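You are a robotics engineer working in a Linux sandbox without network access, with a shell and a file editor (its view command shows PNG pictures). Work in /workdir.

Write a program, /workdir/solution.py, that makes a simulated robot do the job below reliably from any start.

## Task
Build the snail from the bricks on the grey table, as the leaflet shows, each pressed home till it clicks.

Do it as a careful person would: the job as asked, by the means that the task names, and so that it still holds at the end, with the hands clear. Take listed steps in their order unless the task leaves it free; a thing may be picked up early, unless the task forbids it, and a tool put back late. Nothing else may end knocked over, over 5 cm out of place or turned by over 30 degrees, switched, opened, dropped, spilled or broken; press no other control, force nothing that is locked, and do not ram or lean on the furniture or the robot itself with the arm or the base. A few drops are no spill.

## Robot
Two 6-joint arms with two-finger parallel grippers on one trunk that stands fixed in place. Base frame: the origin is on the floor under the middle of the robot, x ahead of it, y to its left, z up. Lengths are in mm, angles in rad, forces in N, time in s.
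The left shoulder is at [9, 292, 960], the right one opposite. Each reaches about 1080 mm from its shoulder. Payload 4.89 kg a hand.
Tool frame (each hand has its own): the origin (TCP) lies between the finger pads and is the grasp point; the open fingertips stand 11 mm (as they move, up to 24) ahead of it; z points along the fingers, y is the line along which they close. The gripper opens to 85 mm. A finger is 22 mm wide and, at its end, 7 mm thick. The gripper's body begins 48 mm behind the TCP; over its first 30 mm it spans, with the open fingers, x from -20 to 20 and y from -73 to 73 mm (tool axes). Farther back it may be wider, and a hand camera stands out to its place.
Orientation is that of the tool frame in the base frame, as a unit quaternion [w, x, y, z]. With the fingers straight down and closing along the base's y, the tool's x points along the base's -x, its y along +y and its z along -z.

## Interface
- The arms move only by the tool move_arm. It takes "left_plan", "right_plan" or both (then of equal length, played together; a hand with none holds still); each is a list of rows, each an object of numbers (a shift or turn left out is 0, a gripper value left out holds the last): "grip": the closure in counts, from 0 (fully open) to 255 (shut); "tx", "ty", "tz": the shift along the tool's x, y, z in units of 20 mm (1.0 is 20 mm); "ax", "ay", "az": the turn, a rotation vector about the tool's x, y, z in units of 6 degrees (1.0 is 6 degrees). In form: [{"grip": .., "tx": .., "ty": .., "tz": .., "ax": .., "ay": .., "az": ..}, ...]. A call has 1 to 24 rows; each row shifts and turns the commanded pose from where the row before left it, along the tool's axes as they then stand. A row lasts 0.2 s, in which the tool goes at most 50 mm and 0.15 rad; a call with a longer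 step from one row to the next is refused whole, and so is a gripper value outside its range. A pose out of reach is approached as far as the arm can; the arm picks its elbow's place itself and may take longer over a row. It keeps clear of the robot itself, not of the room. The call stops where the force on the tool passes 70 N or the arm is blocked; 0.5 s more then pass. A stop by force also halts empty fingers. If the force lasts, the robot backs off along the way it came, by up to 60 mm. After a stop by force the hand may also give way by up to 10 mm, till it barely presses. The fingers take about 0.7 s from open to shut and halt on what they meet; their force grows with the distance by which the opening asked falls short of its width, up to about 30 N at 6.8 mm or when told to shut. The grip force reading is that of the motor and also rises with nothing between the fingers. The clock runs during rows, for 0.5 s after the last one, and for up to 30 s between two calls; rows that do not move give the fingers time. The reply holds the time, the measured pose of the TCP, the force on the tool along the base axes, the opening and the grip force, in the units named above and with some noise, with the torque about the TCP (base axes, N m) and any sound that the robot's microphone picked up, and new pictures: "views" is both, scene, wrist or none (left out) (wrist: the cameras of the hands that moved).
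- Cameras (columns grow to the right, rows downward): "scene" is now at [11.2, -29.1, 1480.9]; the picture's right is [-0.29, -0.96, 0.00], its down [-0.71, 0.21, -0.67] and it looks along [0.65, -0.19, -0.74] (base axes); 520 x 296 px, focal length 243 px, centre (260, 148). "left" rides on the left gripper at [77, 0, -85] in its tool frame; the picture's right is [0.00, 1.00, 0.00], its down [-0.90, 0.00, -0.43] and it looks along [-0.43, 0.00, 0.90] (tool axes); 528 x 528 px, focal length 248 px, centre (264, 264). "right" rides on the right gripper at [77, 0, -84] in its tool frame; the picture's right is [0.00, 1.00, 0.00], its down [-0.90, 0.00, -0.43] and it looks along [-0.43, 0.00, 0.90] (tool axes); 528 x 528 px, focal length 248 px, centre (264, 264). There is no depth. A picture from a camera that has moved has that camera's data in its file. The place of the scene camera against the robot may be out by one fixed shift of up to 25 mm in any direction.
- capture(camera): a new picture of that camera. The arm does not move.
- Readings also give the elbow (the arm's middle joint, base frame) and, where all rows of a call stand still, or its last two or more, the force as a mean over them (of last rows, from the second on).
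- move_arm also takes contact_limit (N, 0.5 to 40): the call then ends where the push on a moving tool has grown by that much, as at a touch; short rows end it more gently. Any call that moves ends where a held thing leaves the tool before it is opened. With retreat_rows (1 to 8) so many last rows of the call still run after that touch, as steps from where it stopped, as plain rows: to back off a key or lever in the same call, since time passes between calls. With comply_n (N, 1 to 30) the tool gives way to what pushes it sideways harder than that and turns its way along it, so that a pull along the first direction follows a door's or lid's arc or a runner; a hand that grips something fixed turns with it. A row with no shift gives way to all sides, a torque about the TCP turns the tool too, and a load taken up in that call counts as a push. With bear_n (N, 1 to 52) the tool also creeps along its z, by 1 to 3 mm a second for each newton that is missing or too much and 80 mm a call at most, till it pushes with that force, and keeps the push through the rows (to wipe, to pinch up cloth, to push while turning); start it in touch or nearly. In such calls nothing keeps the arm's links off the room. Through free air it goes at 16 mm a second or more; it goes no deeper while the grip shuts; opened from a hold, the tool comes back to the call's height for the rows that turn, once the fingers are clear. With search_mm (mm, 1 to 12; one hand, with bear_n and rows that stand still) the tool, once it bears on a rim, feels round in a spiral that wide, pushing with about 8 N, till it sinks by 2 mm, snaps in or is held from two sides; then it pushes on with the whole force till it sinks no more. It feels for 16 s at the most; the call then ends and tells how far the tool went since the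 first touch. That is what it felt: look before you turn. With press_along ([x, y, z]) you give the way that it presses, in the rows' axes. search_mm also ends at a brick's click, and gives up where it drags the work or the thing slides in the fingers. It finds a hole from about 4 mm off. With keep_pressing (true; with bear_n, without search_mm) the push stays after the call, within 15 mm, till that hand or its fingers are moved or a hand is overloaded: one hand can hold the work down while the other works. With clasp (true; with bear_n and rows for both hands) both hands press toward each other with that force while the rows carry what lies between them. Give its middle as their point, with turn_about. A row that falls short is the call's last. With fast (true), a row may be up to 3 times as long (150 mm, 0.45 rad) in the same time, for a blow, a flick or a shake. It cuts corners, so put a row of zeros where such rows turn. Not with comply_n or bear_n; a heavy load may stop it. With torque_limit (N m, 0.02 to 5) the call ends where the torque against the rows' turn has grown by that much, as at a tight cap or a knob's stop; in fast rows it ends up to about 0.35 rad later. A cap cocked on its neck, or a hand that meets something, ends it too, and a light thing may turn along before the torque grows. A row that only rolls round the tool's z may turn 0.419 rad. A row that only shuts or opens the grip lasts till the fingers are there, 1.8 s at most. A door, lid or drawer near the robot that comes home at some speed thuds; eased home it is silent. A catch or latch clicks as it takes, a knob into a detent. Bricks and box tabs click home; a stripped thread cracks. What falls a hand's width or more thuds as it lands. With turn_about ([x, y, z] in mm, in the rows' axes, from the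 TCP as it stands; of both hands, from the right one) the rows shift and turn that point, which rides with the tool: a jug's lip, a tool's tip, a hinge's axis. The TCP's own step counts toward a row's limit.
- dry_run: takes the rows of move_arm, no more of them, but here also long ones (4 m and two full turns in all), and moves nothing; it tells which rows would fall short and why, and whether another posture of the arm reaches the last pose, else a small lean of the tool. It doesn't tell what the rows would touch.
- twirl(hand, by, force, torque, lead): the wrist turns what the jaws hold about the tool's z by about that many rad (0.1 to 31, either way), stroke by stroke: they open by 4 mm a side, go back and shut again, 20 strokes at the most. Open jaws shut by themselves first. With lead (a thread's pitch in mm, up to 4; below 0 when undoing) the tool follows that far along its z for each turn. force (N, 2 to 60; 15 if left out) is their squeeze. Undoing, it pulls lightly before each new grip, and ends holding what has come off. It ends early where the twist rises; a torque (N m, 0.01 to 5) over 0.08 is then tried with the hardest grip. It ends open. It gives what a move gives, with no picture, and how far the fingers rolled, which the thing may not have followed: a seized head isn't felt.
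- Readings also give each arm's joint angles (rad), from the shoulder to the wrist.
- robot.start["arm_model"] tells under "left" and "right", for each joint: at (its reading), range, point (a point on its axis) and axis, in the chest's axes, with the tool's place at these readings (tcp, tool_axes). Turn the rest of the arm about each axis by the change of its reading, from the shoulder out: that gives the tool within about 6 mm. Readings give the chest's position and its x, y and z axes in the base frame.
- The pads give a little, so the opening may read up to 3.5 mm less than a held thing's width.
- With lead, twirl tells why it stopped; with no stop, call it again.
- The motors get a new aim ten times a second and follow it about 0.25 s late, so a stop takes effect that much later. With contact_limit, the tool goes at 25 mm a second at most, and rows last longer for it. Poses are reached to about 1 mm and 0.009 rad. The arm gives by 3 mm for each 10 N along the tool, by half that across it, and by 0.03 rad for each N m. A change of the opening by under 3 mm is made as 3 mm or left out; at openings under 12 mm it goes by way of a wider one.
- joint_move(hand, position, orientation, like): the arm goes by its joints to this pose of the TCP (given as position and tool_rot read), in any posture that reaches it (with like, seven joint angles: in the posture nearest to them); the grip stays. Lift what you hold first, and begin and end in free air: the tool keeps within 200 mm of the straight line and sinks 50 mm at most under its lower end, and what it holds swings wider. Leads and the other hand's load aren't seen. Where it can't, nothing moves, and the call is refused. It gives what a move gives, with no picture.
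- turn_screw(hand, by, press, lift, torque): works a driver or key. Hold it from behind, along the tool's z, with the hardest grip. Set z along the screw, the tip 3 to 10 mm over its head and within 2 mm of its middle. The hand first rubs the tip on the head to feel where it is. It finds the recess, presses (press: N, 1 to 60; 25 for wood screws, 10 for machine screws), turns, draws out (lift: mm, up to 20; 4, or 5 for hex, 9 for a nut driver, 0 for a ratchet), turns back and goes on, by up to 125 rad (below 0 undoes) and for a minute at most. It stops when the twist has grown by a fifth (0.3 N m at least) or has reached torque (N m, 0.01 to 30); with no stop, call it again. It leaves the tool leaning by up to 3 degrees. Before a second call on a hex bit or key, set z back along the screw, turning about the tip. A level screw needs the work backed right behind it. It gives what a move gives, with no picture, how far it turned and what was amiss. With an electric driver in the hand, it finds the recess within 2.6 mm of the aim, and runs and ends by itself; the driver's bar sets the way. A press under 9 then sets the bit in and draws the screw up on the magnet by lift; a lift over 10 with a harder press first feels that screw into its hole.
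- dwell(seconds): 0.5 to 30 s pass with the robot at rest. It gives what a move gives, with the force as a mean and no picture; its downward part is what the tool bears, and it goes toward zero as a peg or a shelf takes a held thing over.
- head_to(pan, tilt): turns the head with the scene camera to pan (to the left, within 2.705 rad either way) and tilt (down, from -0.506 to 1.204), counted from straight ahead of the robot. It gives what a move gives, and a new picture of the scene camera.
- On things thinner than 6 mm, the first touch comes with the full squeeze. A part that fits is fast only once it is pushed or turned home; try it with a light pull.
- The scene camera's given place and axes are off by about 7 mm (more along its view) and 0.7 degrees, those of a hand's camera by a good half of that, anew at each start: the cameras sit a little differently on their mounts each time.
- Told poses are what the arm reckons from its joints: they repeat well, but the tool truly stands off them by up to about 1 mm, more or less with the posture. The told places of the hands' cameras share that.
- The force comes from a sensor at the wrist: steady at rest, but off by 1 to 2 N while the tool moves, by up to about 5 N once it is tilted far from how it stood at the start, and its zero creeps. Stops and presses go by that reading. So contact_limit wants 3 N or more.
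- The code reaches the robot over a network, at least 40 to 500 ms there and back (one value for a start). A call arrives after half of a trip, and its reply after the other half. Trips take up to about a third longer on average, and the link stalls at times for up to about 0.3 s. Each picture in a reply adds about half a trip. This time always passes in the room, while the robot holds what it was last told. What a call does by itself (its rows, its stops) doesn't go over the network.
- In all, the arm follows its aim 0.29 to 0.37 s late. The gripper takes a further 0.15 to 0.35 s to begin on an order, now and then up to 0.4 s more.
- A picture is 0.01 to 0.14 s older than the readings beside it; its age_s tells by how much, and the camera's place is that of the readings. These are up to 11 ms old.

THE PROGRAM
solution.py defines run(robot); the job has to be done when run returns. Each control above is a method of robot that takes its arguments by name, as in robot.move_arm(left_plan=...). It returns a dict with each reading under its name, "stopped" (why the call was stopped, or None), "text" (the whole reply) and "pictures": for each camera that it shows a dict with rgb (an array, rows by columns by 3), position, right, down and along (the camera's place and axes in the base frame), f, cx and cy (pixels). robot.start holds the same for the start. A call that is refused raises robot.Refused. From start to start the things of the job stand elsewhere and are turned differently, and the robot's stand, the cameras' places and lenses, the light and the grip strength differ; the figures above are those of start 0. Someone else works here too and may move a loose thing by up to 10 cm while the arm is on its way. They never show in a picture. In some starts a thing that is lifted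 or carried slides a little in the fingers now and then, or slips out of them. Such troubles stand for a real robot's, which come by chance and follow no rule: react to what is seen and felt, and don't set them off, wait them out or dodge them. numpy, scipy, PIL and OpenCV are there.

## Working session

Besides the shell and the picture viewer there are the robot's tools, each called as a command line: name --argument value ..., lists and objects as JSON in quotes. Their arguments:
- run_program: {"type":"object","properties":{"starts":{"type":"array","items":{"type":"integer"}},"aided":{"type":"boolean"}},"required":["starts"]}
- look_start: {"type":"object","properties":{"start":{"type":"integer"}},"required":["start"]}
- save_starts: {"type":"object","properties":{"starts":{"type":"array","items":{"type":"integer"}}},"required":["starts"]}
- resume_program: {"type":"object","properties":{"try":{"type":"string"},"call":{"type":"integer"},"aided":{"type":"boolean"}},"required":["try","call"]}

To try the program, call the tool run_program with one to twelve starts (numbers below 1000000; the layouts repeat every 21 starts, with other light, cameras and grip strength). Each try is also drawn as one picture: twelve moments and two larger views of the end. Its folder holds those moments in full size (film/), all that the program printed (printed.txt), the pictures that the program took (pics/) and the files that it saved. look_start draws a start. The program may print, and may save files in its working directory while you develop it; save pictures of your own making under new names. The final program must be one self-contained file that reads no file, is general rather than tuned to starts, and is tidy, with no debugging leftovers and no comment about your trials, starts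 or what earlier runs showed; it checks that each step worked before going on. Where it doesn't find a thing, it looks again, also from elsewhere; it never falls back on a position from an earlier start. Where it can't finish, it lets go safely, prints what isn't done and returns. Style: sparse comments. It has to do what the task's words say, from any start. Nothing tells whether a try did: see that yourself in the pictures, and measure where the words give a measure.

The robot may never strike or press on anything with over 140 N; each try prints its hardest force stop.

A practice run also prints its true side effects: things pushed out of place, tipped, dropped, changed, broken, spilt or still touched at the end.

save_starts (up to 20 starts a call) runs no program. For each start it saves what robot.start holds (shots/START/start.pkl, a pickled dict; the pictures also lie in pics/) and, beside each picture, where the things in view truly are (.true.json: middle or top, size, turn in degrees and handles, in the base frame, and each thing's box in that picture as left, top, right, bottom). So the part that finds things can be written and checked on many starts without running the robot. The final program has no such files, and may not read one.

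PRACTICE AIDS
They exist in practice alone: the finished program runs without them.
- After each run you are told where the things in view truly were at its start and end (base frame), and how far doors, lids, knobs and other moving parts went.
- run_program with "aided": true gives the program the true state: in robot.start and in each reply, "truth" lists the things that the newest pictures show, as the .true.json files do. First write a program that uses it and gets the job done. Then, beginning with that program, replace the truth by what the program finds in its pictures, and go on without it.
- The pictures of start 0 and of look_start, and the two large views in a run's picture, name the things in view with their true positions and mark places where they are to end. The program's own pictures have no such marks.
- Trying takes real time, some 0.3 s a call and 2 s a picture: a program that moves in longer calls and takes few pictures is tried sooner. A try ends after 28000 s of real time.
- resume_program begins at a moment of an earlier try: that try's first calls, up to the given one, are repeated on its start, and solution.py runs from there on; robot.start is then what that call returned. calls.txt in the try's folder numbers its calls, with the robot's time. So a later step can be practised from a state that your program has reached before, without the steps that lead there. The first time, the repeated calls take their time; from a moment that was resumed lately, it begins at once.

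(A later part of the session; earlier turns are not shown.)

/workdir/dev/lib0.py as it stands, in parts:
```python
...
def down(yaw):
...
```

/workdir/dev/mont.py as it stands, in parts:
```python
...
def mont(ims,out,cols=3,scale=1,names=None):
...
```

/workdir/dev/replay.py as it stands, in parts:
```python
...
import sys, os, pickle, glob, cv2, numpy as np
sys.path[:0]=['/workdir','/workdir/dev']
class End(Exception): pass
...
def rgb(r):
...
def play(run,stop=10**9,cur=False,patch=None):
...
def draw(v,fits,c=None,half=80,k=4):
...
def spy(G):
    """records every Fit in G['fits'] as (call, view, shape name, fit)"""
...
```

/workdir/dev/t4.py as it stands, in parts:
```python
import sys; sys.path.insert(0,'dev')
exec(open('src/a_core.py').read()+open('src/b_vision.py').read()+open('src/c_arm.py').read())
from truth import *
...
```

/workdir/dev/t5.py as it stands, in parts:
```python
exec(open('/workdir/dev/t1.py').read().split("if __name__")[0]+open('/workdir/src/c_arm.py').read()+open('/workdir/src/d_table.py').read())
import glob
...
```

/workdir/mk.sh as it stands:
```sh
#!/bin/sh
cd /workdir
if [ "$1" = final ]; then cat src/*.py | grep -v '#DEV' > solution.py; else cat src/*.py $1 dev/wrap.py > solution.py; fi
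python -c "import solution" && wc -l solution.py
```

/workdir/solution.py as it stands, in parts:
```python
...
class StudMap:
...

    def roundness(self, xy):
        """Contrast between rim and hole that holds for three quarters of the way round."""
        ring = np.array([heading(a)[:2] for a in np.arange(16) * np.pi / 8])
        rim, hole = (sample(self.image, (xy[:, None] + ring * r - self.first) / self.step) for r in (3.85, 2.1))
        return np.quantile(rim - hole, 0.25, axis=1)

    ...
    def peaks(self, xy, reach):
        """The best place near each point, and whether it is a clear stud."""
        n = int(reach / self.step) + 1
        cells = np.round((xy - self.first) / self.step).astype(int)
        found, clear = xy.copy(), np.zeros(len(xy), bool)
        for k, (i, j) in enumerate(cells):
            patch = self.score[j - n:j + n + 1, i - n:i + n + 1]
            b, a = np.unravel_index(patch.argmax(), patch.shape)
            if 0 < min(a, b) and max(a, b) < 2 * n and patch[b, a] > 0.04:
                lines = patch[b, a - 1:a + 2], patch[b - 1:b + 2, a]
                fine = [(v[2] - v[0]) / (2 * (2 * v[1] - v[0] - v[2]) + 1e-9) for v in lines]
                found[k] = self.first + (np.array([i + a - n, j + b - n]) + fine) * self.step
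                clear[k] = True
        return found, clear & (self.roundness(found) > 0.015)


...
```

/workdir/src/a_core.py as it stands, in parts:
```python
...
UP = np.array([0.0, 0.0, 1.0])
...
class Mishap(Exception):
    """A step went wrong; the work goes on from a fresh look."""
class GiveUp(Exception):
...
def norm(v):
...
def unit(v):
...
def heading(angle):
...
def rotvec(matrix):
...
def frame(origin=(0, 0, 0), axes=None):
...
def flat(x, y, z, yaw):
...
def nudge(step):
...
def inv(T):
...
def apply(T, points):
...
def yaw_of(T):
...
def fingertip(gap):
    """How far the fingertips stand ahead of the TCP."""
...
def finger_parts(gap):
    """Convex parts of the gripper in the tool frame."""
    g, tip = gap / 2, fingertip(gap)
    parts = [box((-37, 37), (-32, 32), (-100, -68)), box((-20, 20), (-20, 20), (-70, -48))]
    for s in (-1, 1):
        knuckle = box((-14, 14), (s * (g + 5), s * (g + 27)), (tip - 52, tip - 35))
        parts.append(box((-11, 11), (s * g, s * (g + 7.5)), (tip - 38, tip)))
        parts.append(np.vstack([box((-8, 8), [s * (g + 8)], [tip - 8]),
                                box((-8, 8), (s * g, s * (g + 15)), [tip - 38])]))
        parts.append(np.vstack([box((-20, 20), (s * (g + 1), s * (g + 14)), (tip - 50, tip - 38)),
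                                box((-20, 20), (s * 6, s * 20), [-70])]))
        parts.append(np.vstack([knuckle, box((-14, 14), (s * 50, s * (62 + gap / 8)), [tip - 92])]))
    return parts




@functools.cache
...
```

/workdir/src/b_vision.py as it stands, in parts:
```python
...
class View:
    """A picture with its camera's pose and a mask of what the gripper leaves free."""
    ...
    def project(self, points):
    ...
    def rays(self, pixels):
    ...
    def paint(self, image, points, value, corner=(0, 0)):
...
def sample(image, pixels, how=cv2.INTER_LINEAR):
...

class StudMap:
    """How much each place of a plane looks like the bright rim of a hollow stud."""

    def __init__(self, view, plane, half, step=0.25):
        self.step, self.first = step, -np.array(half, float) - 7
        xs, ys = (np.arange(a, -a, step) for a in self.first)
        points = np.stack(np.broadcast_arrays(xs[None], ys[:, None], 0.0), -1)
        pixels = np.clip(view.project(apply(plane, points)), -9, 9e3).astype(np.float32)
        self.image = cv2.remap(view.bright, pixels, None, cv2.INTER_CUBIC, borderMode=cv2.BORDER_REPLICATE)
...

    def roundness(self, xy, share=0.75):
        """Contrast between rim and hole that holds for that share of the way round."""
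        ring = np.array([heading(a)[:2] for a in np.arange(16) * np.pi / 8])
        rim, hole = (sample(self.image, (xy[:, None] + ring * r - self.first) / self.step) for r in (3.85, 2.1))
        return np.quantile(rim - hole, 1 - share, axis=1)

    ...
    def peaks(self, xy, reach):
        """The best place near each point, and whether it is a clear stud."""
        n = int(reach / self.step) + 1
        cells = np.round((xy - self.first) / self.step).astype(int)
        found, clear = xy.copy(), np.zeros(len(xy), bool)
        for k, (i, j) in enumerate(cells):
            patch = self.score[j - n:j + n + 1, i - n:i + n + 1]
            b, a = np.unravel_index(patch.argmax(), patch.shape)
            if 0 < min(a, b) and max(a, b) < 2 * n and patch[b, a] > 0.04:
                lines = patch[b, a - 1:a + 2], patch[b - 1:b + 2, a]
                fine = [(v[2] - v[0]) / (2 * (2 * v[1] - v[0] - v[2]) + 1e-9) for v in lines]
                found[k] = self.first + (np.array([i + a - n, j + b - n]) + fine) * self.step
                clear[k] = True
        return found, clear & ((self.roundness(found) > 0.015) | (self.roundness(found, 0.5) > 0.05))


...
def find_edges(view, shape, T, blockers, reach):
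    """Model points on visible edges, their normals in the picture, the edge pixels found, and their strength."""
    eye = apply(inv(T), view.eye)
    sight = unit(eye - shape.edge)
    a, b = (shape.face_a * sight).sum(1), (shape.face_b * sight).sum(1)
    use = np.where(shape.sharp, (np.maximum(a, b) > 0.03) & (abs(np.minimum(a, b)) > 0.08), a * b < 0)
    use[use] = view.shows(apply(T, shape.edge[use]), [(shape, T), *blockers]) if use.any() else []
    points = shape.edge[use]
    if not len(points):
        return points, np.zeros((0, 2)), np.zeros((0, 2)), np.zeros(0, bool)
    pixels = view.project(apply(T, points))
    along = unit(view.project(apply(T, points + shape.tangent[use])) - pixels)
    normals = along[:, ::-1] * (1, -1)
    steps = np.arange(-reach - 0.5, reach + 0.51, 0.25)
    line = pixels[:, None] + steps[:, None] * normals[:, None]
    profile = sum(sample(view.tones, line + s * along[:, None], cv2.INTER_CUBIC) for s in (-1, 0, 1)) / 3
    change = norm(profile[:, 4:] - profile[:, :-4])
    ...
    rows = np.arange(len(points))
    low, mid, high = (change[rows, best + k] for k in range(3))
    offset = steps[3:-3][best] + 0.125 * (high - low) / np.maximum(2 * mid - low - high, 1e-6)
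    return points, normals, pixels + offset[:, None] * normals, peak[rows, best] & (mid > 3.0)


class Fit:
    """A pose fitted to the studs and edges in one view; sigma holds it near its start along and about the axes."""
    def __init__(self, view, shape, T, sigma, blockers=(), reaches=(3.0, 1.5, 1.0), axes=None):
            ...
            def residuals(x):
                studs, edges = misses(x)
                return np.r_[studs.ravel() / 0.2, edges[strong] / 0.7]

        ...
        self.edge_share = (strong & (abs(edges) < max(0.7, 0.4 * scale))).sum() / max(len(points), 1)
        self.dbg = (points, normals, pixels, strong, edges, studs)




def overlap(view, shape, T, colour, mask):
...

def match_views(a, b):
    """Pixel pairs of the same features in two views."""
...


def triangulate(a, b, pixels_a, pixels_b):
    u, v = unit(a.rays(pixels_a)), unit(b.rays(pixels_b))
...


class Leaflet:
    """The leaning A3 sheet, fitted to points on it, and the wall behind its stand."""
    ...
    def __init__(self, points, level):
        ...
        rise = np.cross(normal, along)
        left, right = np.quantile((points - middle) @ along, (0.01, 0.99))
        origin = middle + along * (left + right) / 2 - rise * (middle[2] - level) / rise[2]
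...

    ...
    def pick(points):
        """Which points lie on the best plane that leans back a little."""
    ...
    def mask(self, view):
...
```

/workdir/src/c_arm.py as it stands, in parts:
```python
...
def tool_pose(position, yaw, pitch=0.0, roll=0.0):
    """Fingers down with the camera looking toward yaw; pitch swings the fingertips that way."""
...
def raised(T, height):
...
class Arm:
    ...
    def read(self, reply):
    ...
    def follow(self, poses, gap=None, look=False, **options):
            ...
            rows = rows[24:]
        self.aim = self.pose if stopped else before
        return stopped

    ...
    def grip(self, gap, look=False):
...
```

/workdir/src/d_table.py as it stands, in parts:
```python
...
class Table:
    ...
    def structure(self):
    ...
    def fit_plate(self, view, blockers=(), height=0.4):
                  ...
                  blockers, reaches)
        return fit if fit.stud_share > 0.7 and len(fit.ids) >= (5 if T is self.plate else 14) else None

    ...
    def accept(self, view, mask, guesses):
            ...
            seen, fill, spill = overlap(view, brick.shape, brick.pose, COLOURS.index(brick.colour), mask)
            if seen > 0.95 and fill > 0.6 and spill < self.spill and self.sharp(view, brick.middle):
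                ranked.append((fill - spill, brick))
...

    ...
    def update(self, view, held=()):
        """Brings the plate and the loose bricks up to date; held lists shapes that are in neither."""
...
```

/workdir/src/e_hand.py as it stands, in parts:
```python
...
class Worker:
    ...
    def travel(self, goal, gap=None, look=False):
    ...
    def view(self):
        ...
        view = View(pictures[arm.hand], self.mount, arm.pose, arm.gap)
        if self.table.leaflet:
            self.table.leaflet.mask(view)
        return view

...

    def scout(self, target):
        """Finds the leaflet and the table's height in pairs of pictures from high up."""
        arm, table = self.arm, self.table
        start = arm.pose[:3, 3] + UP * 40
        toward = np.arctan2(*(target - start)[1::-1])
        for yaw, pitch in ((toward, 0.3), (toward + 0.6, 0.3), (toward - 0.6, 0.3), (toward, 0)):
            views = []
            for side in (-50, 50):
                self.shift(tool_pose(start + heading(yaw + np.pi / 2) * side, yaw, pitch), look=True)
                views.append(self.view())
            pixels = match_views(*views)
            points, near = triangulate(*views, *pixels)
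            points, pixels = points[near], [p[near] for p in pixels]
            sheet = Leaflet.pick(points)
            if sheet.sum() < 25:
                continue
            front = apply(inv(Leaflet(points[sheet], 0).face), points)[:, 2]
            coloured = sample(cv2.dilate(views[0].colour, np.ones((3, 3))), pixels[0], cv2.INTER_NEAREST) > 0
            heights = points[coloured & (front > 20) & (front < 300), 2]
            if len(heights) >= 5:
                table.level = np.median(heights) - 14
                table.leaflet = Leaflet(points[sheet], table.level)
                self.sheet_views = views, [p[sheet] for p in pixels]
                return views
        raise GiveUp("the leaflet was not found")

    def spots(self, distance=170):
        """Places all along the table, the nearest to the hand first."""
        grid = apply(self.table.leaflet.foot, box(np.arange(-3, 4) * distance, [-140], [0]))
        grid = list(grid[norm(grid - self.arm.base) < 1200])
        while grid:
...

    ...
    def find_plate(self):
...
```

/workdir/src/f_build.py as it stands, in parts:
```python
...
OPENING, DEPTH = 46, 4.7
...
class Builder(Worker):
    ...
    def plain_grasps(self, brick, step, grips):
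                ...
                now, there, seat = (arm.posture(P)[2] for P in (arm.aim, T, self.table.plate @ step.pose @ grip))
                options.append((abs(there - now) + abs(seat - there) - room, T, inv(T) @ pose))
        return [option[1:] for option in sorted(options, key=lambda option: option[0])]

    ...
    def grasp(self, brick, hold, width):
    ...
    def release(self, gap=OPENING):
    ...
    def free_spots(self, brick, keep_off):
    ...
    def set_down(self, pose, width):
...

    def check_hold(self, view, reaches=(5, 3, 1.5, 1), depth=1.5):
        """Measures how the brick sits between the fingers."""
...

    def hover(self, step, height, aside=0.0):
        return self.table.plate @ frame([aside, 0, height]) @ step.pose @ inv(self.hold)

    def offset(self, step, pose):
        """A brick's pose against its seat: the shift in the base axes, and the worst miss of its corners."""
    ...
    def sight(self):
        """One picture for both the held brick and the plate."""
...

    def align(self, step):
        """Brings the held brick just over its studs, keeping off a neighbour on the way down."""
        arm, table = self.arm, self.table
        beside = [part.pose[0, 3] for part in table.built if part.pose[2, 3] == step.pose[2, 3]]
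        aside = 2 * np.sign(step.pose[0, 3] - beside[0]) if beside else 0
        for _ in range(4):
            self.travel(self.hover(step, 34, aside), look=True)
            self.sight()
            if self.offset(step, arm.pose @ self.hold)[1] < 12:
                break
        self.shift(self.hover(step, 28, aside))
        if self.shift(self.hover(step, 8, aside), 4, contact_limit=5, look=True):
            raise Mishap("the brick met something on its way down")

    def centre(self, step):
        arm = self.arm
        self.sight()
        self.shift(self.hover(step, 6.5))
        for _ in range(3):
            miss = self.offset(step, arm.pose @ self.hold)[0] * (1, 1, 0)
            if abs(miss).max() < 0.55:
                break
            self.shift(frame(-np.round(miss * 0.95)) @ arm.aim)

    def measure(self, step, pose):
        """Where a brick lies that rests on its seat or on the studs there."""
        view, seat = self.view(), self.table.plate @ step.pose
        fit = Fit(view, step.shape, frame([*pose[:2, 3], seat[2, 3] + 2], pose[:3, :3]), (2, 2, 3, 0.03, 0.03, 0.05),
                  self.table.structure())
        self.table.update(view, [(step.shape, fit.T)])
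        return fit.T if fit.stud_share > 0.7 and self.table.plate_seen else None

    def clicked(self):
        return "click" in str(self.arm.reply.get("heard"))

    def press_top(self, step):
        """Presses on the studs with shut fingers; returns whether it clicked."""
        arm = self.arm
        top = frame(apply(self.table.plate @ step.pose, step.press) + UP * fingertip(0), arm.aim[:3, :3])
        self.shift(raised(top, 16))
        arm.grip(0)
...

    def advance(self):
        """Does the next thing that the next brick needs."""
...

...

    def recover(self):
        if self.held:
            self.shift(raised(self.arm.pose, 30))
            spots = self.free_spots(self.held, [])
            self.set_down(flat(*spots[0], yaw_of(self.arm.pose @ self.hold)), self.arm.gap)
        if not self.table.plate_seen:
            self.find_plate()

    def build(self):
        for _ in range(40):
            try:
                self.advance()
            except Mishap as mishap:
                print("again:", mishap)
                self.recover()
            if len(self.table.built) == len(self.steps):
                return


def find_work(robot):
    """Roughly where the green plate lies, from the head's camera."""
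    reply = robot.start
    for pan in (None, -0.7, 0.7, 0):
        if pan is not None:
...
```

View /workdir/pics/m1.png

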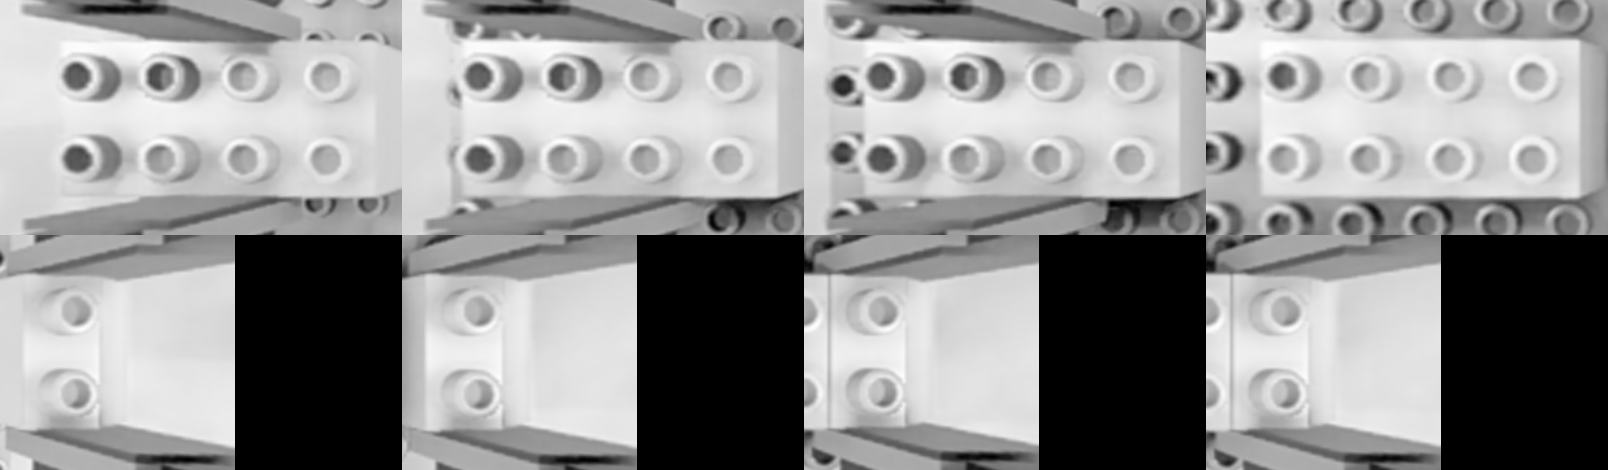

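```bash
cd /workdir; cat > dev/ed.py <<'E'
def sub(f,a,b,n=1):
    f='/workdir/src/'+{'a':'a_core','b':'b_vision','c':'c_arm','d':'d_table','e':'e_hand','f':'f_build'}[f]+'.py'
    s=open(f).read(); assert s.count(a)>=1,(f,a); open(f,'w').write(s.replace(a,b,n))
def cut(f,a,b,new):
    """replace from the text a up to (not including) the text b"""
    f='/workdir/src/'+{'a':'a_core','b':'b_vision','c':'c_arm','d':'d_table','e':'e_hand','f':'f_build'}[f]+'.py'
    s=open(f).read(); i=s.index(a); j=s.index(b,i+1) if b else len(s); open(f,'w').write(s[:i]+new+s[j:])
E
python - <<'E'
import sys; sys.path[:0]=['dev']
from ed import *
sub('b','''        return found, clear & ((self.roundness(found) > 0.015) | (self.roundness(found, 0.5) > 0.05))''','''        return found, clear & (self.roundness(found) > 0.015)''')
sub('b','''    def roundness(self, xy, share=0.75):
        """Contrast between rim and hole that holds for that share of the way round."""''','''    def roundness(self, xy):
        """Contrast between rim and hole that holds for three quarters of the way round."""''')
sub('b','np.quantile(rim - hole, 1 - share, axis=1)','np.quantile(rim - hole, 0.25, axis=1)')
sub('b','edges[strong] / 0.7]','edges[strong] / (3.0 if len(self.ids) > 1 else 0.7)]')
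sub('b','''        self.dbg = (points, normals, pixels, strong, edges, studs)



''','''        self.dbg = (points, normals, pixels, strong, edges, studs)  #DEV

''')
sub('a','''    return parts



''','''    return parts

''')
sub('c','''        self.aim = self.pose if stopped else before
''','''        drift = inv(before) @ self.pose
        self.aim = before @ nudge(np.r_[drift[:3, 3], rotvec(drift[:3, :3])] * (1 if stopped else 0.6 * look))
''')
sub('d','if seen > 0.95 and fill','if seen > 0.85 and fill')
cut('e','    def scout(self, target):','    def spots(','''    def scout(self, target):
        """Finds the leaflet and the table's height in pairs of pictures from high up."""
        arm, table = self.arm, self.table
        start, found = arm.pose[:3, 3] + UP * 40, None
        for swing in (0, 0, 0.5, -0.5):
            yaw, views = np.arctan2(*(target - start)[1::-1]) + swing, []
            for side in (-50, 50):
                self.shift(tool_pose(start + heading(yaw + np.pi / 2) * side, yaw, 0.75), look=True)
                views.append(View(arm.reply["pictures"][arm.hand], tool=arm.pose))
            pixels = match_views(*views)
            points, near = triangulate(*views, *pixels)
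            points, pixels = points[near], [p[near] for p in pixels]
            sheet = Leaflet.pick(points)
            if sheet.sum() < 25:
                continue
            leaflet = Leaflet(points[sheet], 0)
            front, target = apply(inv(leaflet.face), points)[:, 2], points[sheet].mean(0)
            coloured = sample(cv2.dilate(views[0].colour, np.ones((3, 3))), pixels[0], cv2.INTER_NEAREST) > 0
            heights = points[coloured & (front > 20) & (front < 300), 2]
            if len(heights) >= 5 and (not found or leaflet.printed > table.leaflet.printed):
                table.level, found = np.median(heights) - 14, views
                table.leaflet = Leaflet(points[sheet], table.level)
                self.sheet_views = views, [p[sheet] for p in pixels]
                if leaflet.printed > 170:
                    break
        if not found:
            raise GiveUp("the leaflet was not found")
        return found

''')
sub('e','''        if self.table.leaflet:
            self.table.leaflet.mask(view)
        return view''','''        self.table.leaflet.mask(view)
        return view''')
cut('f','    def check_hold(','    def hover(','''    def fit_between_fingers(self, view, shape, T, sigma, reaches):
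        view.paint(view.free, apply(T, shape.outline), 1)
        fit = Fit(view, shape, T, sigma, self.table.structure(), reaches, frame(T[:3, 3], self.arm.pose[:3, :3]))
        return fit.T if fit.stud_share > 0.7 and fit.edge_share > 0.4 else None

    def check_hold(self, view):
        """Measures how the brick sits between the fingers; small changes of depth and tilt are taken for noise."""
        shape, before = self.held.shape, self.arm.pose @ self.hold
        spin = 0.15 if self.held.kind == "round" else 0.015
        T = self.fit_between_fingers(view, shape, before, (4, 1.5, 4, 0.01, 0.15, spin), (5, 3, 1.5, 1))
        if T is None:
            return False
        print("   hold", (inv(before) @ T)[:3, 3], 100 * rotvec((inv(before) @ T)[:3, :3]))  #DEV
        if abs(T[2, 3] - before[2, 3]) < 1.5 and norm(T[:3, 2] - before[:3, 2]) < 0.05:
            steady = self.fit_between_fingers(view, shape, before, (4, 1.5, 0.15, 0.003, 0.003, spin), (4, 1.5, 1))
            T = T if steady is None else steady
        self.hold = inv(self.arm.pose) @ T
        return True

''')
cut('f','    def align(','    def advance(','''    def align(self, step):
        """Brings the held brick just over its studs, keeping off a neighbour on the way down."""
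        arm, table = self.arm, self.table
        beside = [part.pose[0, 3] for part in table.built if part.pose[2, 3] == step.pose[2, 3]]
        aside = 2 * np.sign(step.pose[0, 3] - beside[0]) if beside else 0
        for _ in range(4):
            self.travel(self.hover(step, 34, aside), look=True)
            self.sight()
            if self.offset(step, arm.pose @ self.hold)[1] < 12:
                break
        self.shift(self.hover(step, 28, aside))
        if self.shift(self.hover(step, 8, aside), 4, contact_limit=5, look=True) and not self.clicked():
            raise Mishap("the brick met something on its way down")

    def centre(self, step):
        arm = self.arm
        self.sight()
        self.shift(self.hover(step, 6.5))
        for _ in range(3):
            miss = self.offset(step, arm.pose @ self.hold)[0] * (1, 1, 0)
            if abs(miss).max() < 0.55:
                break
            self.shift(frame(-np.round(miss * 0.95)) @ arm.aim)

    def measure(self, step, pose):
        """Where a brick lies that rests on its seat or on the studs there."""
        view = self.view()
        self.table.update(view, [(step.shape, pose)])
        height = (self.table.plate @ step.pose)[2, 3] + (0 if self.clicked() else 2.5)
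        pose = self.fit_between_fingers(view, step.shape, frame([*pose[:2, 3], height], pose[:3, :3]),
                                        (2, 2, 1.5, 0.02, 0.02, 0.05), (3, 1.5, 1))
        print("   measure", self.clicked(), self.table.plate_seen, pose is not None and self.offset(step, pose))  #DEV
        return pose if self.table.plate_seen else None

    def clicked(self):
        return "click" in str(self.arm.reply.get("heard"))

    def press_top(self, step):
        """Presses on the studs with shut fingers; returns whether it clicked."""
        arm = self.arm
        top = frame(apply(self.table.plate @ step.pose, step.press) + UP * fingertip(0), arm.aim[:3, :3])
        self.shift(raised(top, 16))
        arm.grip(0)
        self.shift(raised(top, -26), 2.5, contact_limit=38)
        clicked = self.clicked()
        self.shift(raised(top, 12))
        self.shift(raised(top, 12), gap=OPENING, look=True)
        return clicked

    def seat(self, step):
        """Presses the held brick home, in the fingers or else from above."""
        arm, brick = self.arm, self.held
        self.align(step)
        for _ in range(5):
            if not self.clicked():
                self.centre(step)
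                print("   hover", self.offset(step, arm.pose @ self.hold))  #DEV
                self.shift(raised(arm.aim, -16), 1.5, contact_limit=14, look=True)
            clicked, pose = self.clicked(), self.measure(step, arm.pose @ self.hold)
            if clicked:
                self.release()
                break
            if pose is not None:
                self.hold = inv(arm.pose) @ pose
                shift, miss = self.offset(step, pose)
                if shift[2] < 2 or miss < 0.9:
                    self.release()
                    clicked, pose = self.press_top(step), self.measure(step, pose)
                    if clicked or pose is not None and self.offset(step, pose)[0][2] < 1.2:
                        break
                    if pose is None:
                        raise Mishap(f"the {step} left its seat")
                    self.shift(pose @ inv(self.hold), 8)
                    self.grasp(brick, self.hold, 32)
            self.shift(raised(arm.pose, 6), look=True)
        else:
            raise Mishap(f"the {step} did not go home")
        self.table.built.append(step)
        self.shift(raised(arm.aim, 28))

''')
cut('f','    def recover(','def find_work','''    def recover(self):
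        """Gets clear, makes sure of the plate and frees the hand."""
        arm, table = self.arm, self.table
        self.shift(raised(arm.pose, max(table.level + 90 - arm.pose[2, 3], 25)))
        self.find_plate()
        if self.held:
            spots = self.free_spots(self.held, [])
            self.set_down(flat(*spots[0], yaw_of(arm.pose @ self.hold)), arm.gap)

    def build(self):
        troubled = False
        for _ in range(40):
            try:
                self.recover() if troubled else self.advance()
                troubled = False
            except Mishap as mishap:
                print("again:", mishap, self.arm.reply["time_s"])
                troubled = True
            if len(self.table.built) == len(self.steps):
                return


''')
E
./mk.sh
```

```text
1361 solution.py
```

run_program --starts '[4]' --aided true

```text
start 4: the program ran to its end; ended at 573 s after 333 calls; force stops 0; side effects: snail is still touched; picture: runs/009_start4/film.png
truly, at the start (base frame, mm): green base plate middle [824.0, -325.0, 745.0], turned 142.0 degrees; yellow two-by-two sloped brick middle [580.0, -254.0, 752.0], turned 135.0 degrees; yellow two-by-four brick middle [703.0, -366.0, 752.0], turned -112.0 degrees; yellow two-by-three brick middle [647.0, -222.0, 752.0], turned 7.0 degrees; blue two-by-four brick middle [834.0, -512.0, 752.0], turned 41.0 degrees; yellow two-by-two brick middle [748.0, -433.0, 752.0], turned -87.0 degrees; red two-by-two brick middle [816.0, -447.0, 752.0], turned 130.0 degrees; pink two-by-two brick middle [423.0, -23.0, 752.0], turned -3.0 degrees; yellow two-by-three brick middle [614.0, -82.0, 752.0], turned -124.0 degrees; blue two-by-two sloped brick middle [474.0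, -62.0, 752.0], turned -96.0 degrees; blue two-by-two sloped brick middle [773.0, -181.0, 752.0], turned -87.0 degrees; white round brick middle [518.0, -147.0, 752.0], turned -24.0 degrees
truly, at the end (base frame, mm): green base plate middle [825.0, -325.0, 745.0], turned 142.0 degrees; yellow two-by-two sloped brick middle [774.0, -285.0, 827.0], turned 142.0 degrees; yellow two-by-four brick middle [812.0, -316.0, 758.0], turned -38.0 degrees; yellow two-by-three brick middle [647.0, -222.0, 752.0], turned 7.0 degrees; blue two-by-four brick middle [834.0, -512.0, 752.0], turned 41.0 degrees; yellow two-by-two brick middle [748.0, -433.0, 752.0], turned -87.0 degrees; red two-by-two brick middle [816.0, -447.0, 752.0], turned 130.0 degrees; pink two-by-two brick middle [423.0, -23.0, 752.0], turned -3.0 degrees; yellow two-by-three brick middle [614.0, -82.0, 752.0], turned -124.0 degrees; blue two-by-two sloped brick middle [474.0, -62.0, 752.0], turned -96.0 degrees; blue two-by-two sloped brick middle [773.0, -181.0, 752.0], turned -87.0 degrees; white round brick middle [518.0, -147.0, 752.0], turned -24.0 degrees; snail leaflet middle [948.0, -201.0, 887.0], turned -46.0 degrees
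94 -0.2 ]
   hold [-0.51  0.21 -0.85] [-0.05 -1.78 -0.04]
again: the plate has moved 270.1
   hold [-0.21 -0.04 -0.89] [ 0.06 -1.43  0.22]
take yellow slope 281.8
   hold [-0.16  0.54 -0.64] [-0.23 -0.05 -0.54]
   hold [-0.63  0.18 -0.6 ] [-0.21 -0.45 -0.51]
again: the plate has moved 295.4
   hold [-0.4  -0.31 -0.71] [-0.06  0.3  -0.11]
take yellow slope 307.2
   hold [-0.03  0.76 -0.59] [ 0.06 -1.23  0.32]
   hold [-0.39 -0.08 -1.02] [-0.2  -2.26 -0.45]
again: the plate has moved 320.4
   hold [-0.7  -0.11 -0.47] [ 0.02 -1.36  0.09]
take yellow slope 332.0
   hold [-0.53  0.76 -0.82] [-0.17  0.1  -0.29]
   hold [-1.03 -0.13 -1.31] [-0.11 -1.16 -0.22]
again: the plate has moved 345.5
   hold [-0.83  0.28 -1.04] [ 0.02 -0.26  0.2 ]
take yellow slope 357.4
   hold [-0.38  0.76 -1.17] [-0.16 -1.48 -0.23]
   hold [-0.68  0.32 -1.  ] [-0.16 -1.91 -0.27]
again: the plate has moved 370.0
   hold [-0.57 -0.38 -1.39] [ 0.01 -1.32  0.04]
take yellow slope 381.8
   hold [-0.35  0.56 -0.01] [0.05 0.21 0.27]
   hold [ 0.03 -0.01 -0.76] [ 0.   -0.84  0.09]
again: the plate has moved 395.1
   hold [-1.14 -0.08 -0.46] [-0.04 -0.89  0.01]
take yellow slope 406.9
   hold [-0.55  0.53 -0.54] [-0.05 -0.71 -0.01]
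   hold [-0.23 -0.18 -0.94] [-0.08 -1.84 -0.18]
again: the plate has moved 420.0
   hold [-0.32  0.27 -0.78] [ 0.08 -1.22  0.32]
take yellow slope 431.9
   hold [-0.31  0.23 -1.12] [-0.07 -1.45 -0.07]
   hold [-0.76  0.2  -0.75] [-0.1  -2.44 -0.14]
again: the plate has moved 445.2
   hold [-0.06  0.17 -1.28] [ 0.06 -1.48  0.32]
take yellow slope 457.1
   hold [-0.43  1.33 -0.64] [-0.14 -1.08 -0.07]
   hold [-0.27  0.02 -0.72] [-0.1  -1.14 -0.15]
again: the plate has moved 470.6
   hold [-0.34 -0.31 -0.65] [-0.14 -0.34 -0.28]
take yellow slope 482.4
   hold [-0.3   1.05 -0.48] [ 0.06 -0.25  0.35]
   hold [ 0.03  0.18 -0.96] [-0.18 -1.08 -0.34]
again: the plate has moved 495.9
   hold [-0.68 -0.27 -0.47] [-0.   -0.53  0.08]
take yellow slope 507.9
   hold [-0.24  0.67 -0.07] [-0.04 -0.11  0.09]
   hold [ 0.16  0.06 -0.61] [ 0.04 -1.36  0.24]
again: the plate has moved 521.2
   hold [-0.68 -0.3  -0.76] [ 0.03 -0.4   0.12]
take yellow slope 533.0
   hold [-0.04  0.98 -0.2 ] [-0.02  0.96  0.15]
   hold [-0.38 -0.38 -1.09] [-0.06 -0.47 -0.16]
again: the plate has moved 546.0
   hold [-1.1   0.09 -0.65] [ 0.01 -0.69  0.13]
take yellow slope 557.9
   hold [-0.51  0.88 -0.23] [-0.06 -0.26 -0.03]
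   hold [-0.2  -0.02 -0.82] [-0.11 -1.24 -0.23]
again: the plate has moved 571.1
```

```bash
cd /workdir; head -24 runs/009*/printed.txt; python dev/replay.py calls 9 20 52; cat > dev/q.py <<'E'
import sys; sys.path[:0]=['/workdir/dev']
from replay import *
from mont import mont
def patch(G):
    spy(G); G['print']=lambda *a:None
    gp=G['Table'].guess_plate
    def g(self,view):
        T=gp(self,view); print(G['rob'].k,'guess same',T is self.plate, None if T is None else T[:3,3]); return T
    G['Table'].guess_plate=g
G=play(9,50,patch=patch)
ims=[]
for k,v,n,f in G['fits']:
    if n=='plate' and k>25:
        print(k,n,f.due,len(f.ids),f.stud_share,round(f.edge_share,2),f.T[:3,3]); ims.append(draw(v,[f],k=2))
mont(ims[-2:],'pics/m1.png',2,0.75)
E
python dev/q.py | tail -22
```

```text
level 740.18 mount [-0.75  3.27 -2.64] leaflet 55 [ 911.78 -259.58  740.18] -45.5 221.0 16.5 [] 47.4
take yellow 2x4 47.4
   hold [-1.23 -0.84 -0.24] [-0.03 -0.13 -0.24]
   hold [ 0.46  0.05 -0.22] [ 0.05 -0.3  -0.04]
   hover (array([0.34, 0.08, 6.15]), np.float64(0.36079335372906285))
   measure False True (array([ 0.04, -0.11,  2.94]), np.float64(0.14157143982167825))
   measure False True (array([-0.19,  0.26,  0.37]), np.float64(0.3385120333588173))
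take yellow slope 81.6
   hold [-0.11  1.17 -0.01] [0.01 0.73 0.25]
   hold [-0.11  0.04 -0.6 ] [-0.06 -0.57 -0.11]
again: the plate has moved 95.2
   hold [-0.63 -0.12 -0.37] [ 0.13 -0.97  0.4 ]
take yellow slope 106.9
   hold [-0.36  0.58 -0.17] [ 0.06 -0.98  0.3 ]
   hold [-0.1   0.17 -0.55] [-0.08 -1.53 -0.11]
again: the plate has moved 120.2
   hold [-0.72 -0.11 -0.96] [ 0.06 -0.43  0.2 ]
take yellow slope 131.8
   hold [-0.37  0.22 -0.37] [-0.21 -0.13 -0.44]
   hold [-0.09 -0.22 -0.45] [-0.04 -0.69 -0.06]
again: the plate has moved 145.4
   hold [-0.04 -0.04 -0.73] [ 0.01 -0.54  0.13]
take yellow slope 157.6
   hold [-0.13  0.39 -0.42] [-0.09  0.21 -0.19]
20 move 12 g 117 [702.6, -367.2, 808.2] 46.0 [0.0, 0.3, -0.1]   PIC
21 move 1 [701.8, -366.4, 790.6] 46.0 [-0.2, -0.1, 0.1]   
22 move 6 5 [701.8, -366.4, 770.6] 46.0 [-0.1, 0.4, 0.2]   
23 move 1 g 255 [701.8, -366.4, 770.7] 31.5 [0.1, 0.4, 0.5]   
24 move 2 [701.4, -366.4, 809.0] 31.5 [0.7, -0.6, -0.1]   
25 move 11 [809.9, -316.0, 811.2] 31.5 [-0.4, -0.4, -0.2]   PIC
26 move 1 [812.4, -315.6, 805.3] 31.5 [-0.6, 0.0, 0.3]   
27 move 7 5 [811.9, -315.5, 785.4] 31.5 [-0.3, -0.8, 0.2]   PIC
28 move 1 [812.0, -316.7, 783.4] 31.5 [-0.1, 0.0, 0.0]   
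29 move 1 [812.3, -314.9, 783.5] 31.5 [0.0, -0.2, 0.3]   
30 move 1 [811.0, -315.7, 783.4] 31.5 [-0.2, -0.4, -0.2]   
31 move 1 [812.0, -315.9, 783.3] 31.5 [-0.2, -0.2, -0.3]   
32 move 12 14 [812.1, -315.6, 780.3] 31.5 [-0.4, 0.3, 0.9]  ght hand): the force on the tool changed by as muc PIC
33 move 1 g 117 [812.1, -315.7, 780.3] 45.6 [0.2, 0.0, 0.0]   
34 move 1 [810.9, -315.4, 809.3] 45.6 [0.4, -0.1, 0.0]   
35 move 1 g 255 [810.9, -315.4, 809.4] 0.0 [0.2, -0.2, -0.3]   
36 move 17 38 [811.9, -315.9, 794.1] 0.0 [0.4, 0.3, 2.9] click ight hand): the force on the tool changed by as mu 
37 move 1 [809.2, -315.0, 803.9] 0.0 [0.0, 0.1, -0.2]   
38 move 2 g 117 [809.3, -315.0, 804.1] 45.6 [-0.2, -0.2, 0.0]   PIC
39 move 1 [809.6, -315.3, 832.5] 45.6 [0.2, -0.1, -0.3]   
40 move 7 g 117 [580.8, -256.7, 808.7] 45.6 [0.4, 0.0, 0.3]   PIC
41 move 1 [580.0, -256.5, 791.0] 45.6 [0.2, -0.3, -0.1]   
42 move 6 5 [580.2, -256.7, 771.0] 45.6 [0.5, 0.4, -0.1]   
43 move 1 g 255 [580.1, -256.7, 771.1] 31.5 [0.4, 0.0, 0.1]   
44 move 2 [580.2, -256.7, 808.9] 31.5 [0.1, -0.4, -0.5]   
45 move 6 [773.6, -287.3, 811.8] 31.5 [-0.2, 0.2, -0.3]   PIC
46 move 1 [774.5, -286.0, 805.7] 31.5 [0.0, 0.2, 0.3]   
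47 move 7 5 [774.6, -286.2, 786.2] 31.5 [0.5, 0.0, 0.4]   PIC
48 move 1 [774.6, -286.1, 829.9] 31.5 [-0.1, -0.2, -0.6]   
49 move 4 [861.7, -354.7, 868.3] 31.5 [-0.1, 0.2, 0.1]   PIC
50 move 10 [560.9, -215.1, 810.1] 31.5 [0.6, -0.2, 0.0]   PIC
51 move 1 [561.0, -215.0, 779.2] 31.5 [0.3, 0.0, 0.0]   
14 guess same True [ 822.98 -325.88  740.26]
15 guess same True [ 822.98 -325.88  740.26]
16 guess same True [ 822.98 -325.88  740.26]
17 guess same True [ 822.98 -325.88  740.26]
18 guess same True [ 823.64 -325.57  739.75]
19 guess same True [ 823.64 -325.57  739.75]
20 guess same True [ 823.64 -325.57  739.75]
25 guess same True [ 823.15 -325.54  740.03]
27 guess same True [ 823.08 -325.27  740.1 ]
32 guess same True [ 823.02 -325.32  740.14]
38 guess same True [ 823.26 -325.39  740.14]
40 guess same True [ 823.95 -325.62  740.11]
45 guess same True [ 823.95 -325.62  740.11]
47 guess same True [ 823.93 -325.52  740.1 ]
49 guess same True [ 823.93 -325.52  740.1 ]
27 plate 24 24 1.0 0.74 [ 823.02 -325.32  740.14]
32 plate 21 21 1.0 0.67 [ 823.26 -325.39  740.14]
38 plate 33 33 1.0 0.79 [ 823.95 -325.62  740.11]
40 plate 0 0 0.0 0.0 [ 823.95 -325.62  740.18]
45 plate 15 15 1.0 0.99 [ 823.93 -325.52  740.1 ]
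47 plate 4 4 1.0 0.94 [ 824.1  -325.43  740.02]
49 plate 48 48 1.0 1.0 [ 823.97 -325.74  740.39]
```

View /workdir/pics/m1.png

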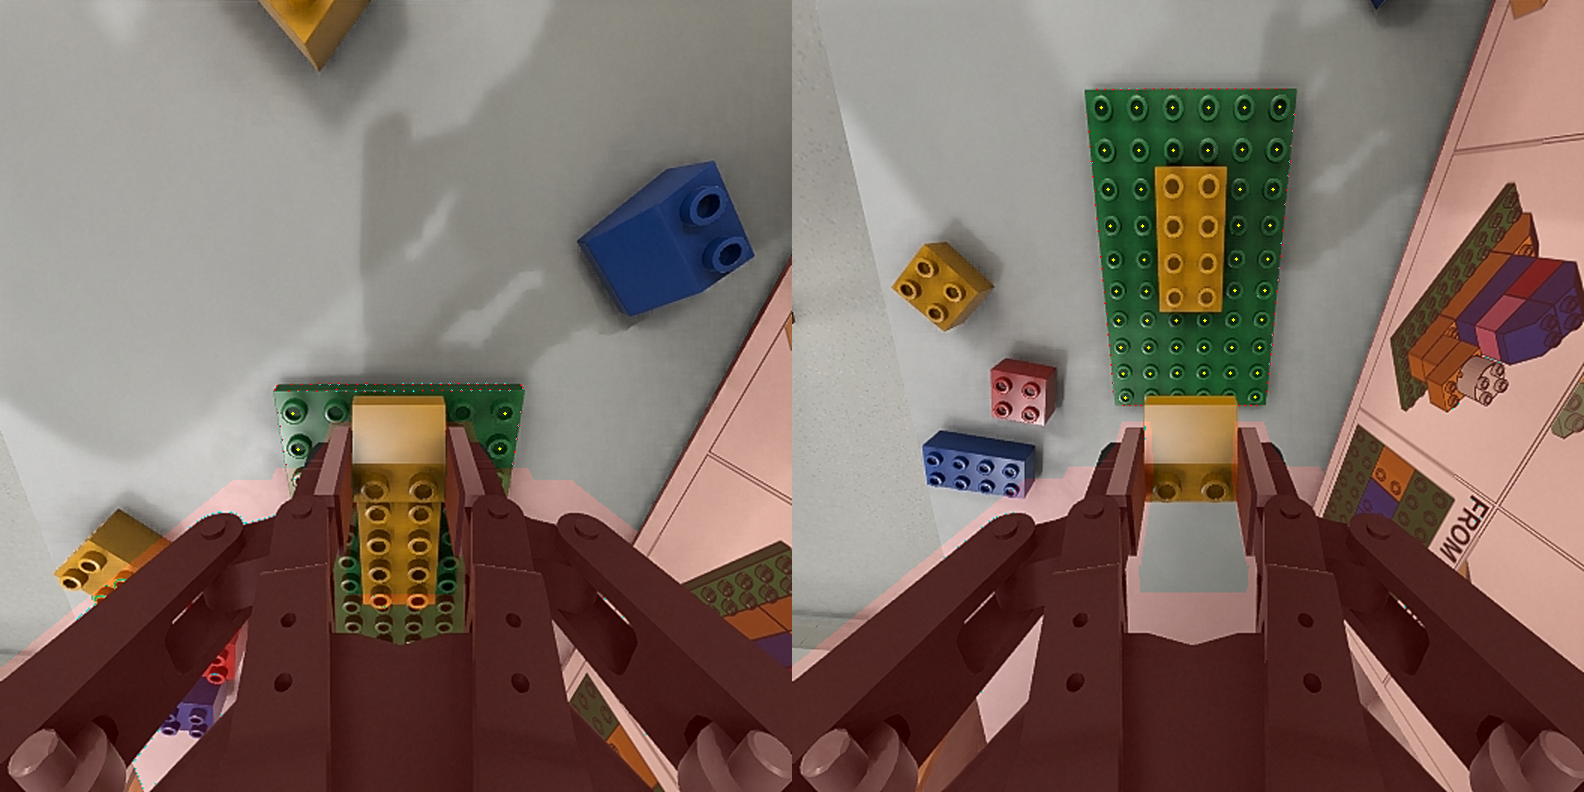

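```bash
cd /workdir; cat > dev/q.py <<'E'
import sys; sys.path[:0]=['/workdir/dev']
from replay import *
from mont import mont
G=play(9,4)
B=G['B']; views,pix=B.sheet_views
P=G['match_views'](*views); print(len(P[0]))
pts=G['triangulate'](*views,*pix)[0]
L=G['apply'](G['inv'](B.table.leaflet.face),pts); print(L[np.argsort(L[:,0])].round().T)
ims=[]
for v,p,a in zip(views,pix,P):
    im=cv2.resize(v.rgb[:,:,::-1].astype(np.uint8),None,fx=1.5,fy=1.5)
    for q in a: cv2.circle(im,tuple((q*1.5).astype(int).tolist()),2,(255,0,0),-1)
    for q in p: cv2.circle(im,tuple((q*1.5).astype(int).tolist()),2,(0,0,255),-1)
    ims.append(im)
mont(ims,'pics/m1.png',2)
E
python dev/q.py | tail -22
```

```text
52
[[-224. -219. -188. -140. -124. -105. -105.  -97.  -75.  -72.  -67.  -61.  -57.  -56.  -52.  -30.  -30.   -7.   -3.   10.   38.   39.   42.   49.   62.   69.   69.   73.   76.   76.   76.   81.
   103.  105.  113.  113.  113.  129.  130.  130.  134.  144.  150.  158.  158.  159.  161.  161.  168.  169.  174.  174.  186.  187.  261.]
 [ 187.   52.   38.   31.  184.   61.   61.  184.  167.  121.  132.   88.    9.  138.   63.   86.  136.   97.  129.  272.  184.  272.   61.  233.   43.   34.   81.   58.  125.  125.  110.   33.
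   227.  248.  232.  232.  232.   78.  204.  204.  239.  271.   56.  111.  111.  273.   34.   34.  124.   25.  184.  184.  185.   35.   18.]
 [  -1.    3.    0.    1.   -3.   -1.   -1.   -1.   -0.   -5.    4.   -3.   -3.   -3.    4.    2.    2.    2.    0.    3.   -1.   -2.    1.   -4.    2.    1.    2.    3.    1.    1.   -0.   -1.
    -4.    3.    0.    0.    0.   -5.    0.    0.    4.    2.   -1.    0.    0.   -0.   -1.   -1.   -1.   -2.   -1.   -1.   -0.    1.   -3.]]
```

View /workdir/pics/m1.png

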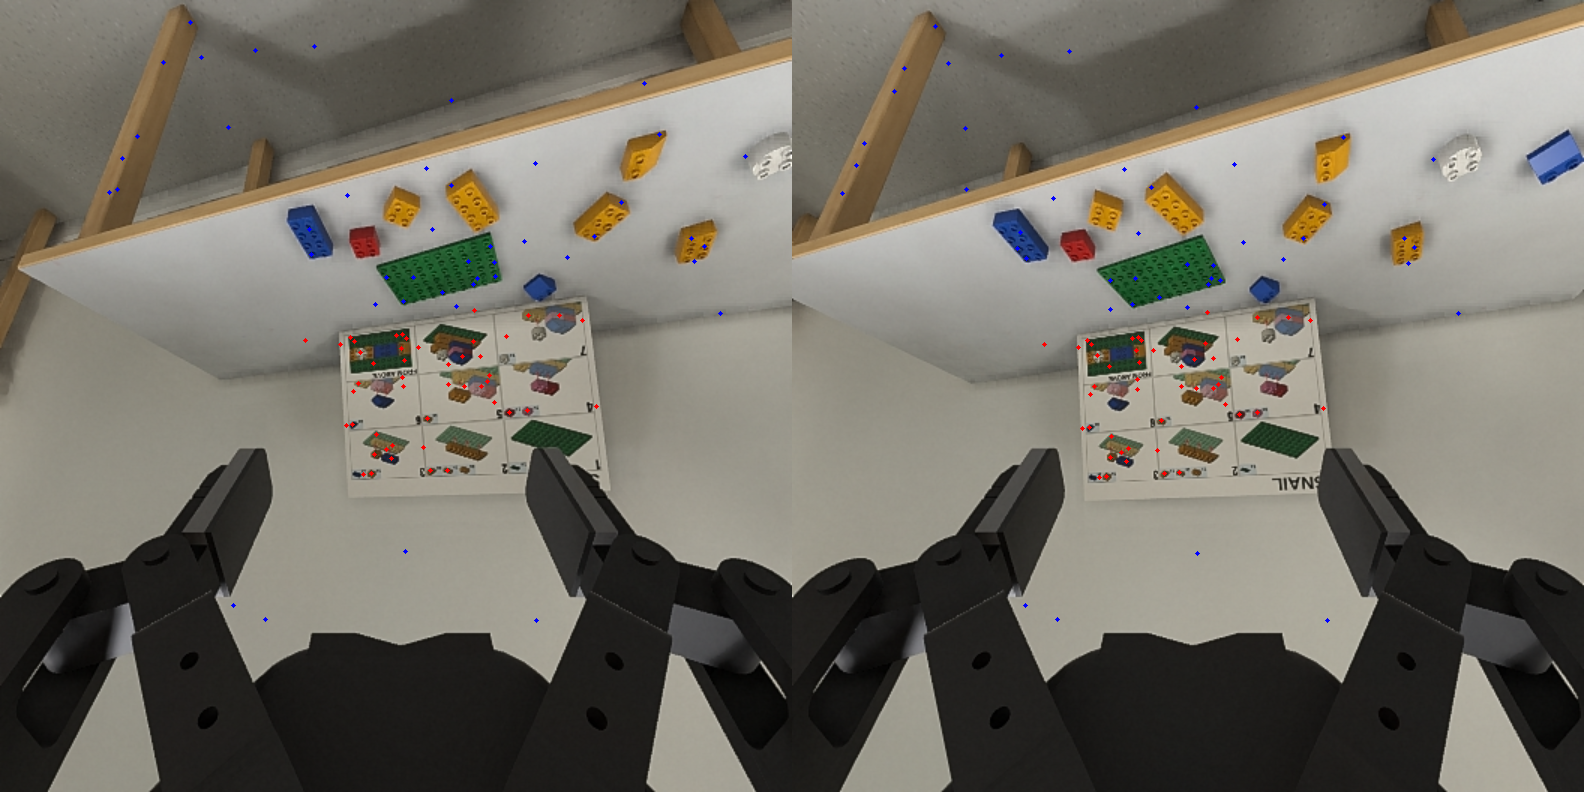

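```bash
cd /workdir; python - <<'E'
import sys; sys.path[:0]=['dev']
from ed import *
cut('b','def match_views(','def triangulate(','''def match_views(a, b, r=4):
    """Pixel pairs of the same corners in two views that differ by a step sideways."""
    corners = cv2.goodFeaturesToTrack(a.rgb.mean(2), 900, 0.002, 4, mask=a.free)
    limits, pairs = np.array(a.free.shape[::-1]), []
    for x, y in corners.reshape(-1, 2).astype(int):
        ends = b.project(a.eye + np.outer((180, 1000), unit(a.rays((x, y)))))
        low, high = (np.clip(p, 0, limits).astype(int) for p in (ends.min(0) - r - 2, ends.max(0) + r + 4))
        if min(x, y, *(limits - 1 - (x, y))) < r or (high - low).min() < 2 * r + 3:
            continue
        score = cv2.matchTemplate(b.rgb[low[1]:high[1], low[0]:high[0]], a.rgb[y - r:y + r + 1, x - r:x + r + 1],
                                  cv2.TM_CCOEFF_NORMED)
        row, k = np.unravel_index(score.argmax(), score.shape)
        rival = np.where(abs(np.arange(score.shape[1]) - k) > 3, score, 0).max()
        if 0 < k < score.shape[1] - 1 and score[row, k] > max(0.8, rival + 0.08):
            pairs.append([(x, y), low + r + (k + summit(*score[row, k - 1:k + 2]), row)])
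    return np.reshape(pairs, (-1, 2, 2)).transpose(1, 0, 2)


''')
sub('b','''class StudMap:''','''def summit(before, top, after):
    """Where the parabola through three values peaks, counted from the middle one."""
    return (after - before) / np.maximum(2 * (2 * top - before - after), 1e-6)


class StudMap:''')
sub('b','''                lines = patch[b, a - 1:a + 2], patch[b - 1:b + 2, a]
                fine = [(v[2] - v[0]) / (2 * (2 * v[1] - v[0] - v[2]) + 1e-9) for v in lines]
''','''                fine = summit(*patch[b, a - 1:a + 2]), summit(*patch[b - 1:b + 2, a])
''')
sub('b','0.125 * (high - low) / np.maximum(2 * mid - low - high, 1e-6)','0.25 * summit(low, mid, high)')
sub('b','''        left, right = np.quantile((points - middle) @ along, (0.01, 0.99))''','''        left, right = np.quantile((points[points[:, 2] > level + 25] - middle) @ along, (0.01, 0.99))''')
sub('d','''        return fit if fit.stud_share > 0.7 and len(fit.ids) >= (5 if T is self.plate else 14) else None''','''        enough = 14 if T is not self.plate else 2 if fit.edge_share > 0.6 else 6
        return fit if fit.stud_share > 0.7 and len(fit.ids) >= enough else None''')
sub('f','''                options.append((abs(there - now) + abs(seat - there) - room, T, inv(T) @ pose))''','''                blind = abs(apply(step.pose @ grip, self.camera[:3, 3])[0]) > 100
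                options.append((abs(there - now) + abs(seat - there) + 3 * blind - room, T, inv(T) @ pose))''')
E
./mk.sh; sed -i 's/G=play(9,4)/G=play(9,3,cur=True)/' dev/q.py; sed -i 's/print(L\[np.argsort(L\[:,0\])\].round().T)/lf=B.table.leaflet; print(len(L),np.sort(L[:,0])[[0,1,2,3,-4,-3,-2,-1]],lf.foot[:3,3],np.degrees(G["yaw_of"](lf.foot)),lf.printed,L[:,2].std())/' dev/q.py; time python dev/q.py
```

```text
1370 solution.py
131
140 [-212.02 -211.6  -210.74 -206.96  207.61  209.36  212.16  218.07] [ 896.12 -243.37  733.73] -45.838664531598894 211.34908567736898 2.2699505537514453
real	0m3.327s
user	0m3.269s
sys	0m0.082s
```

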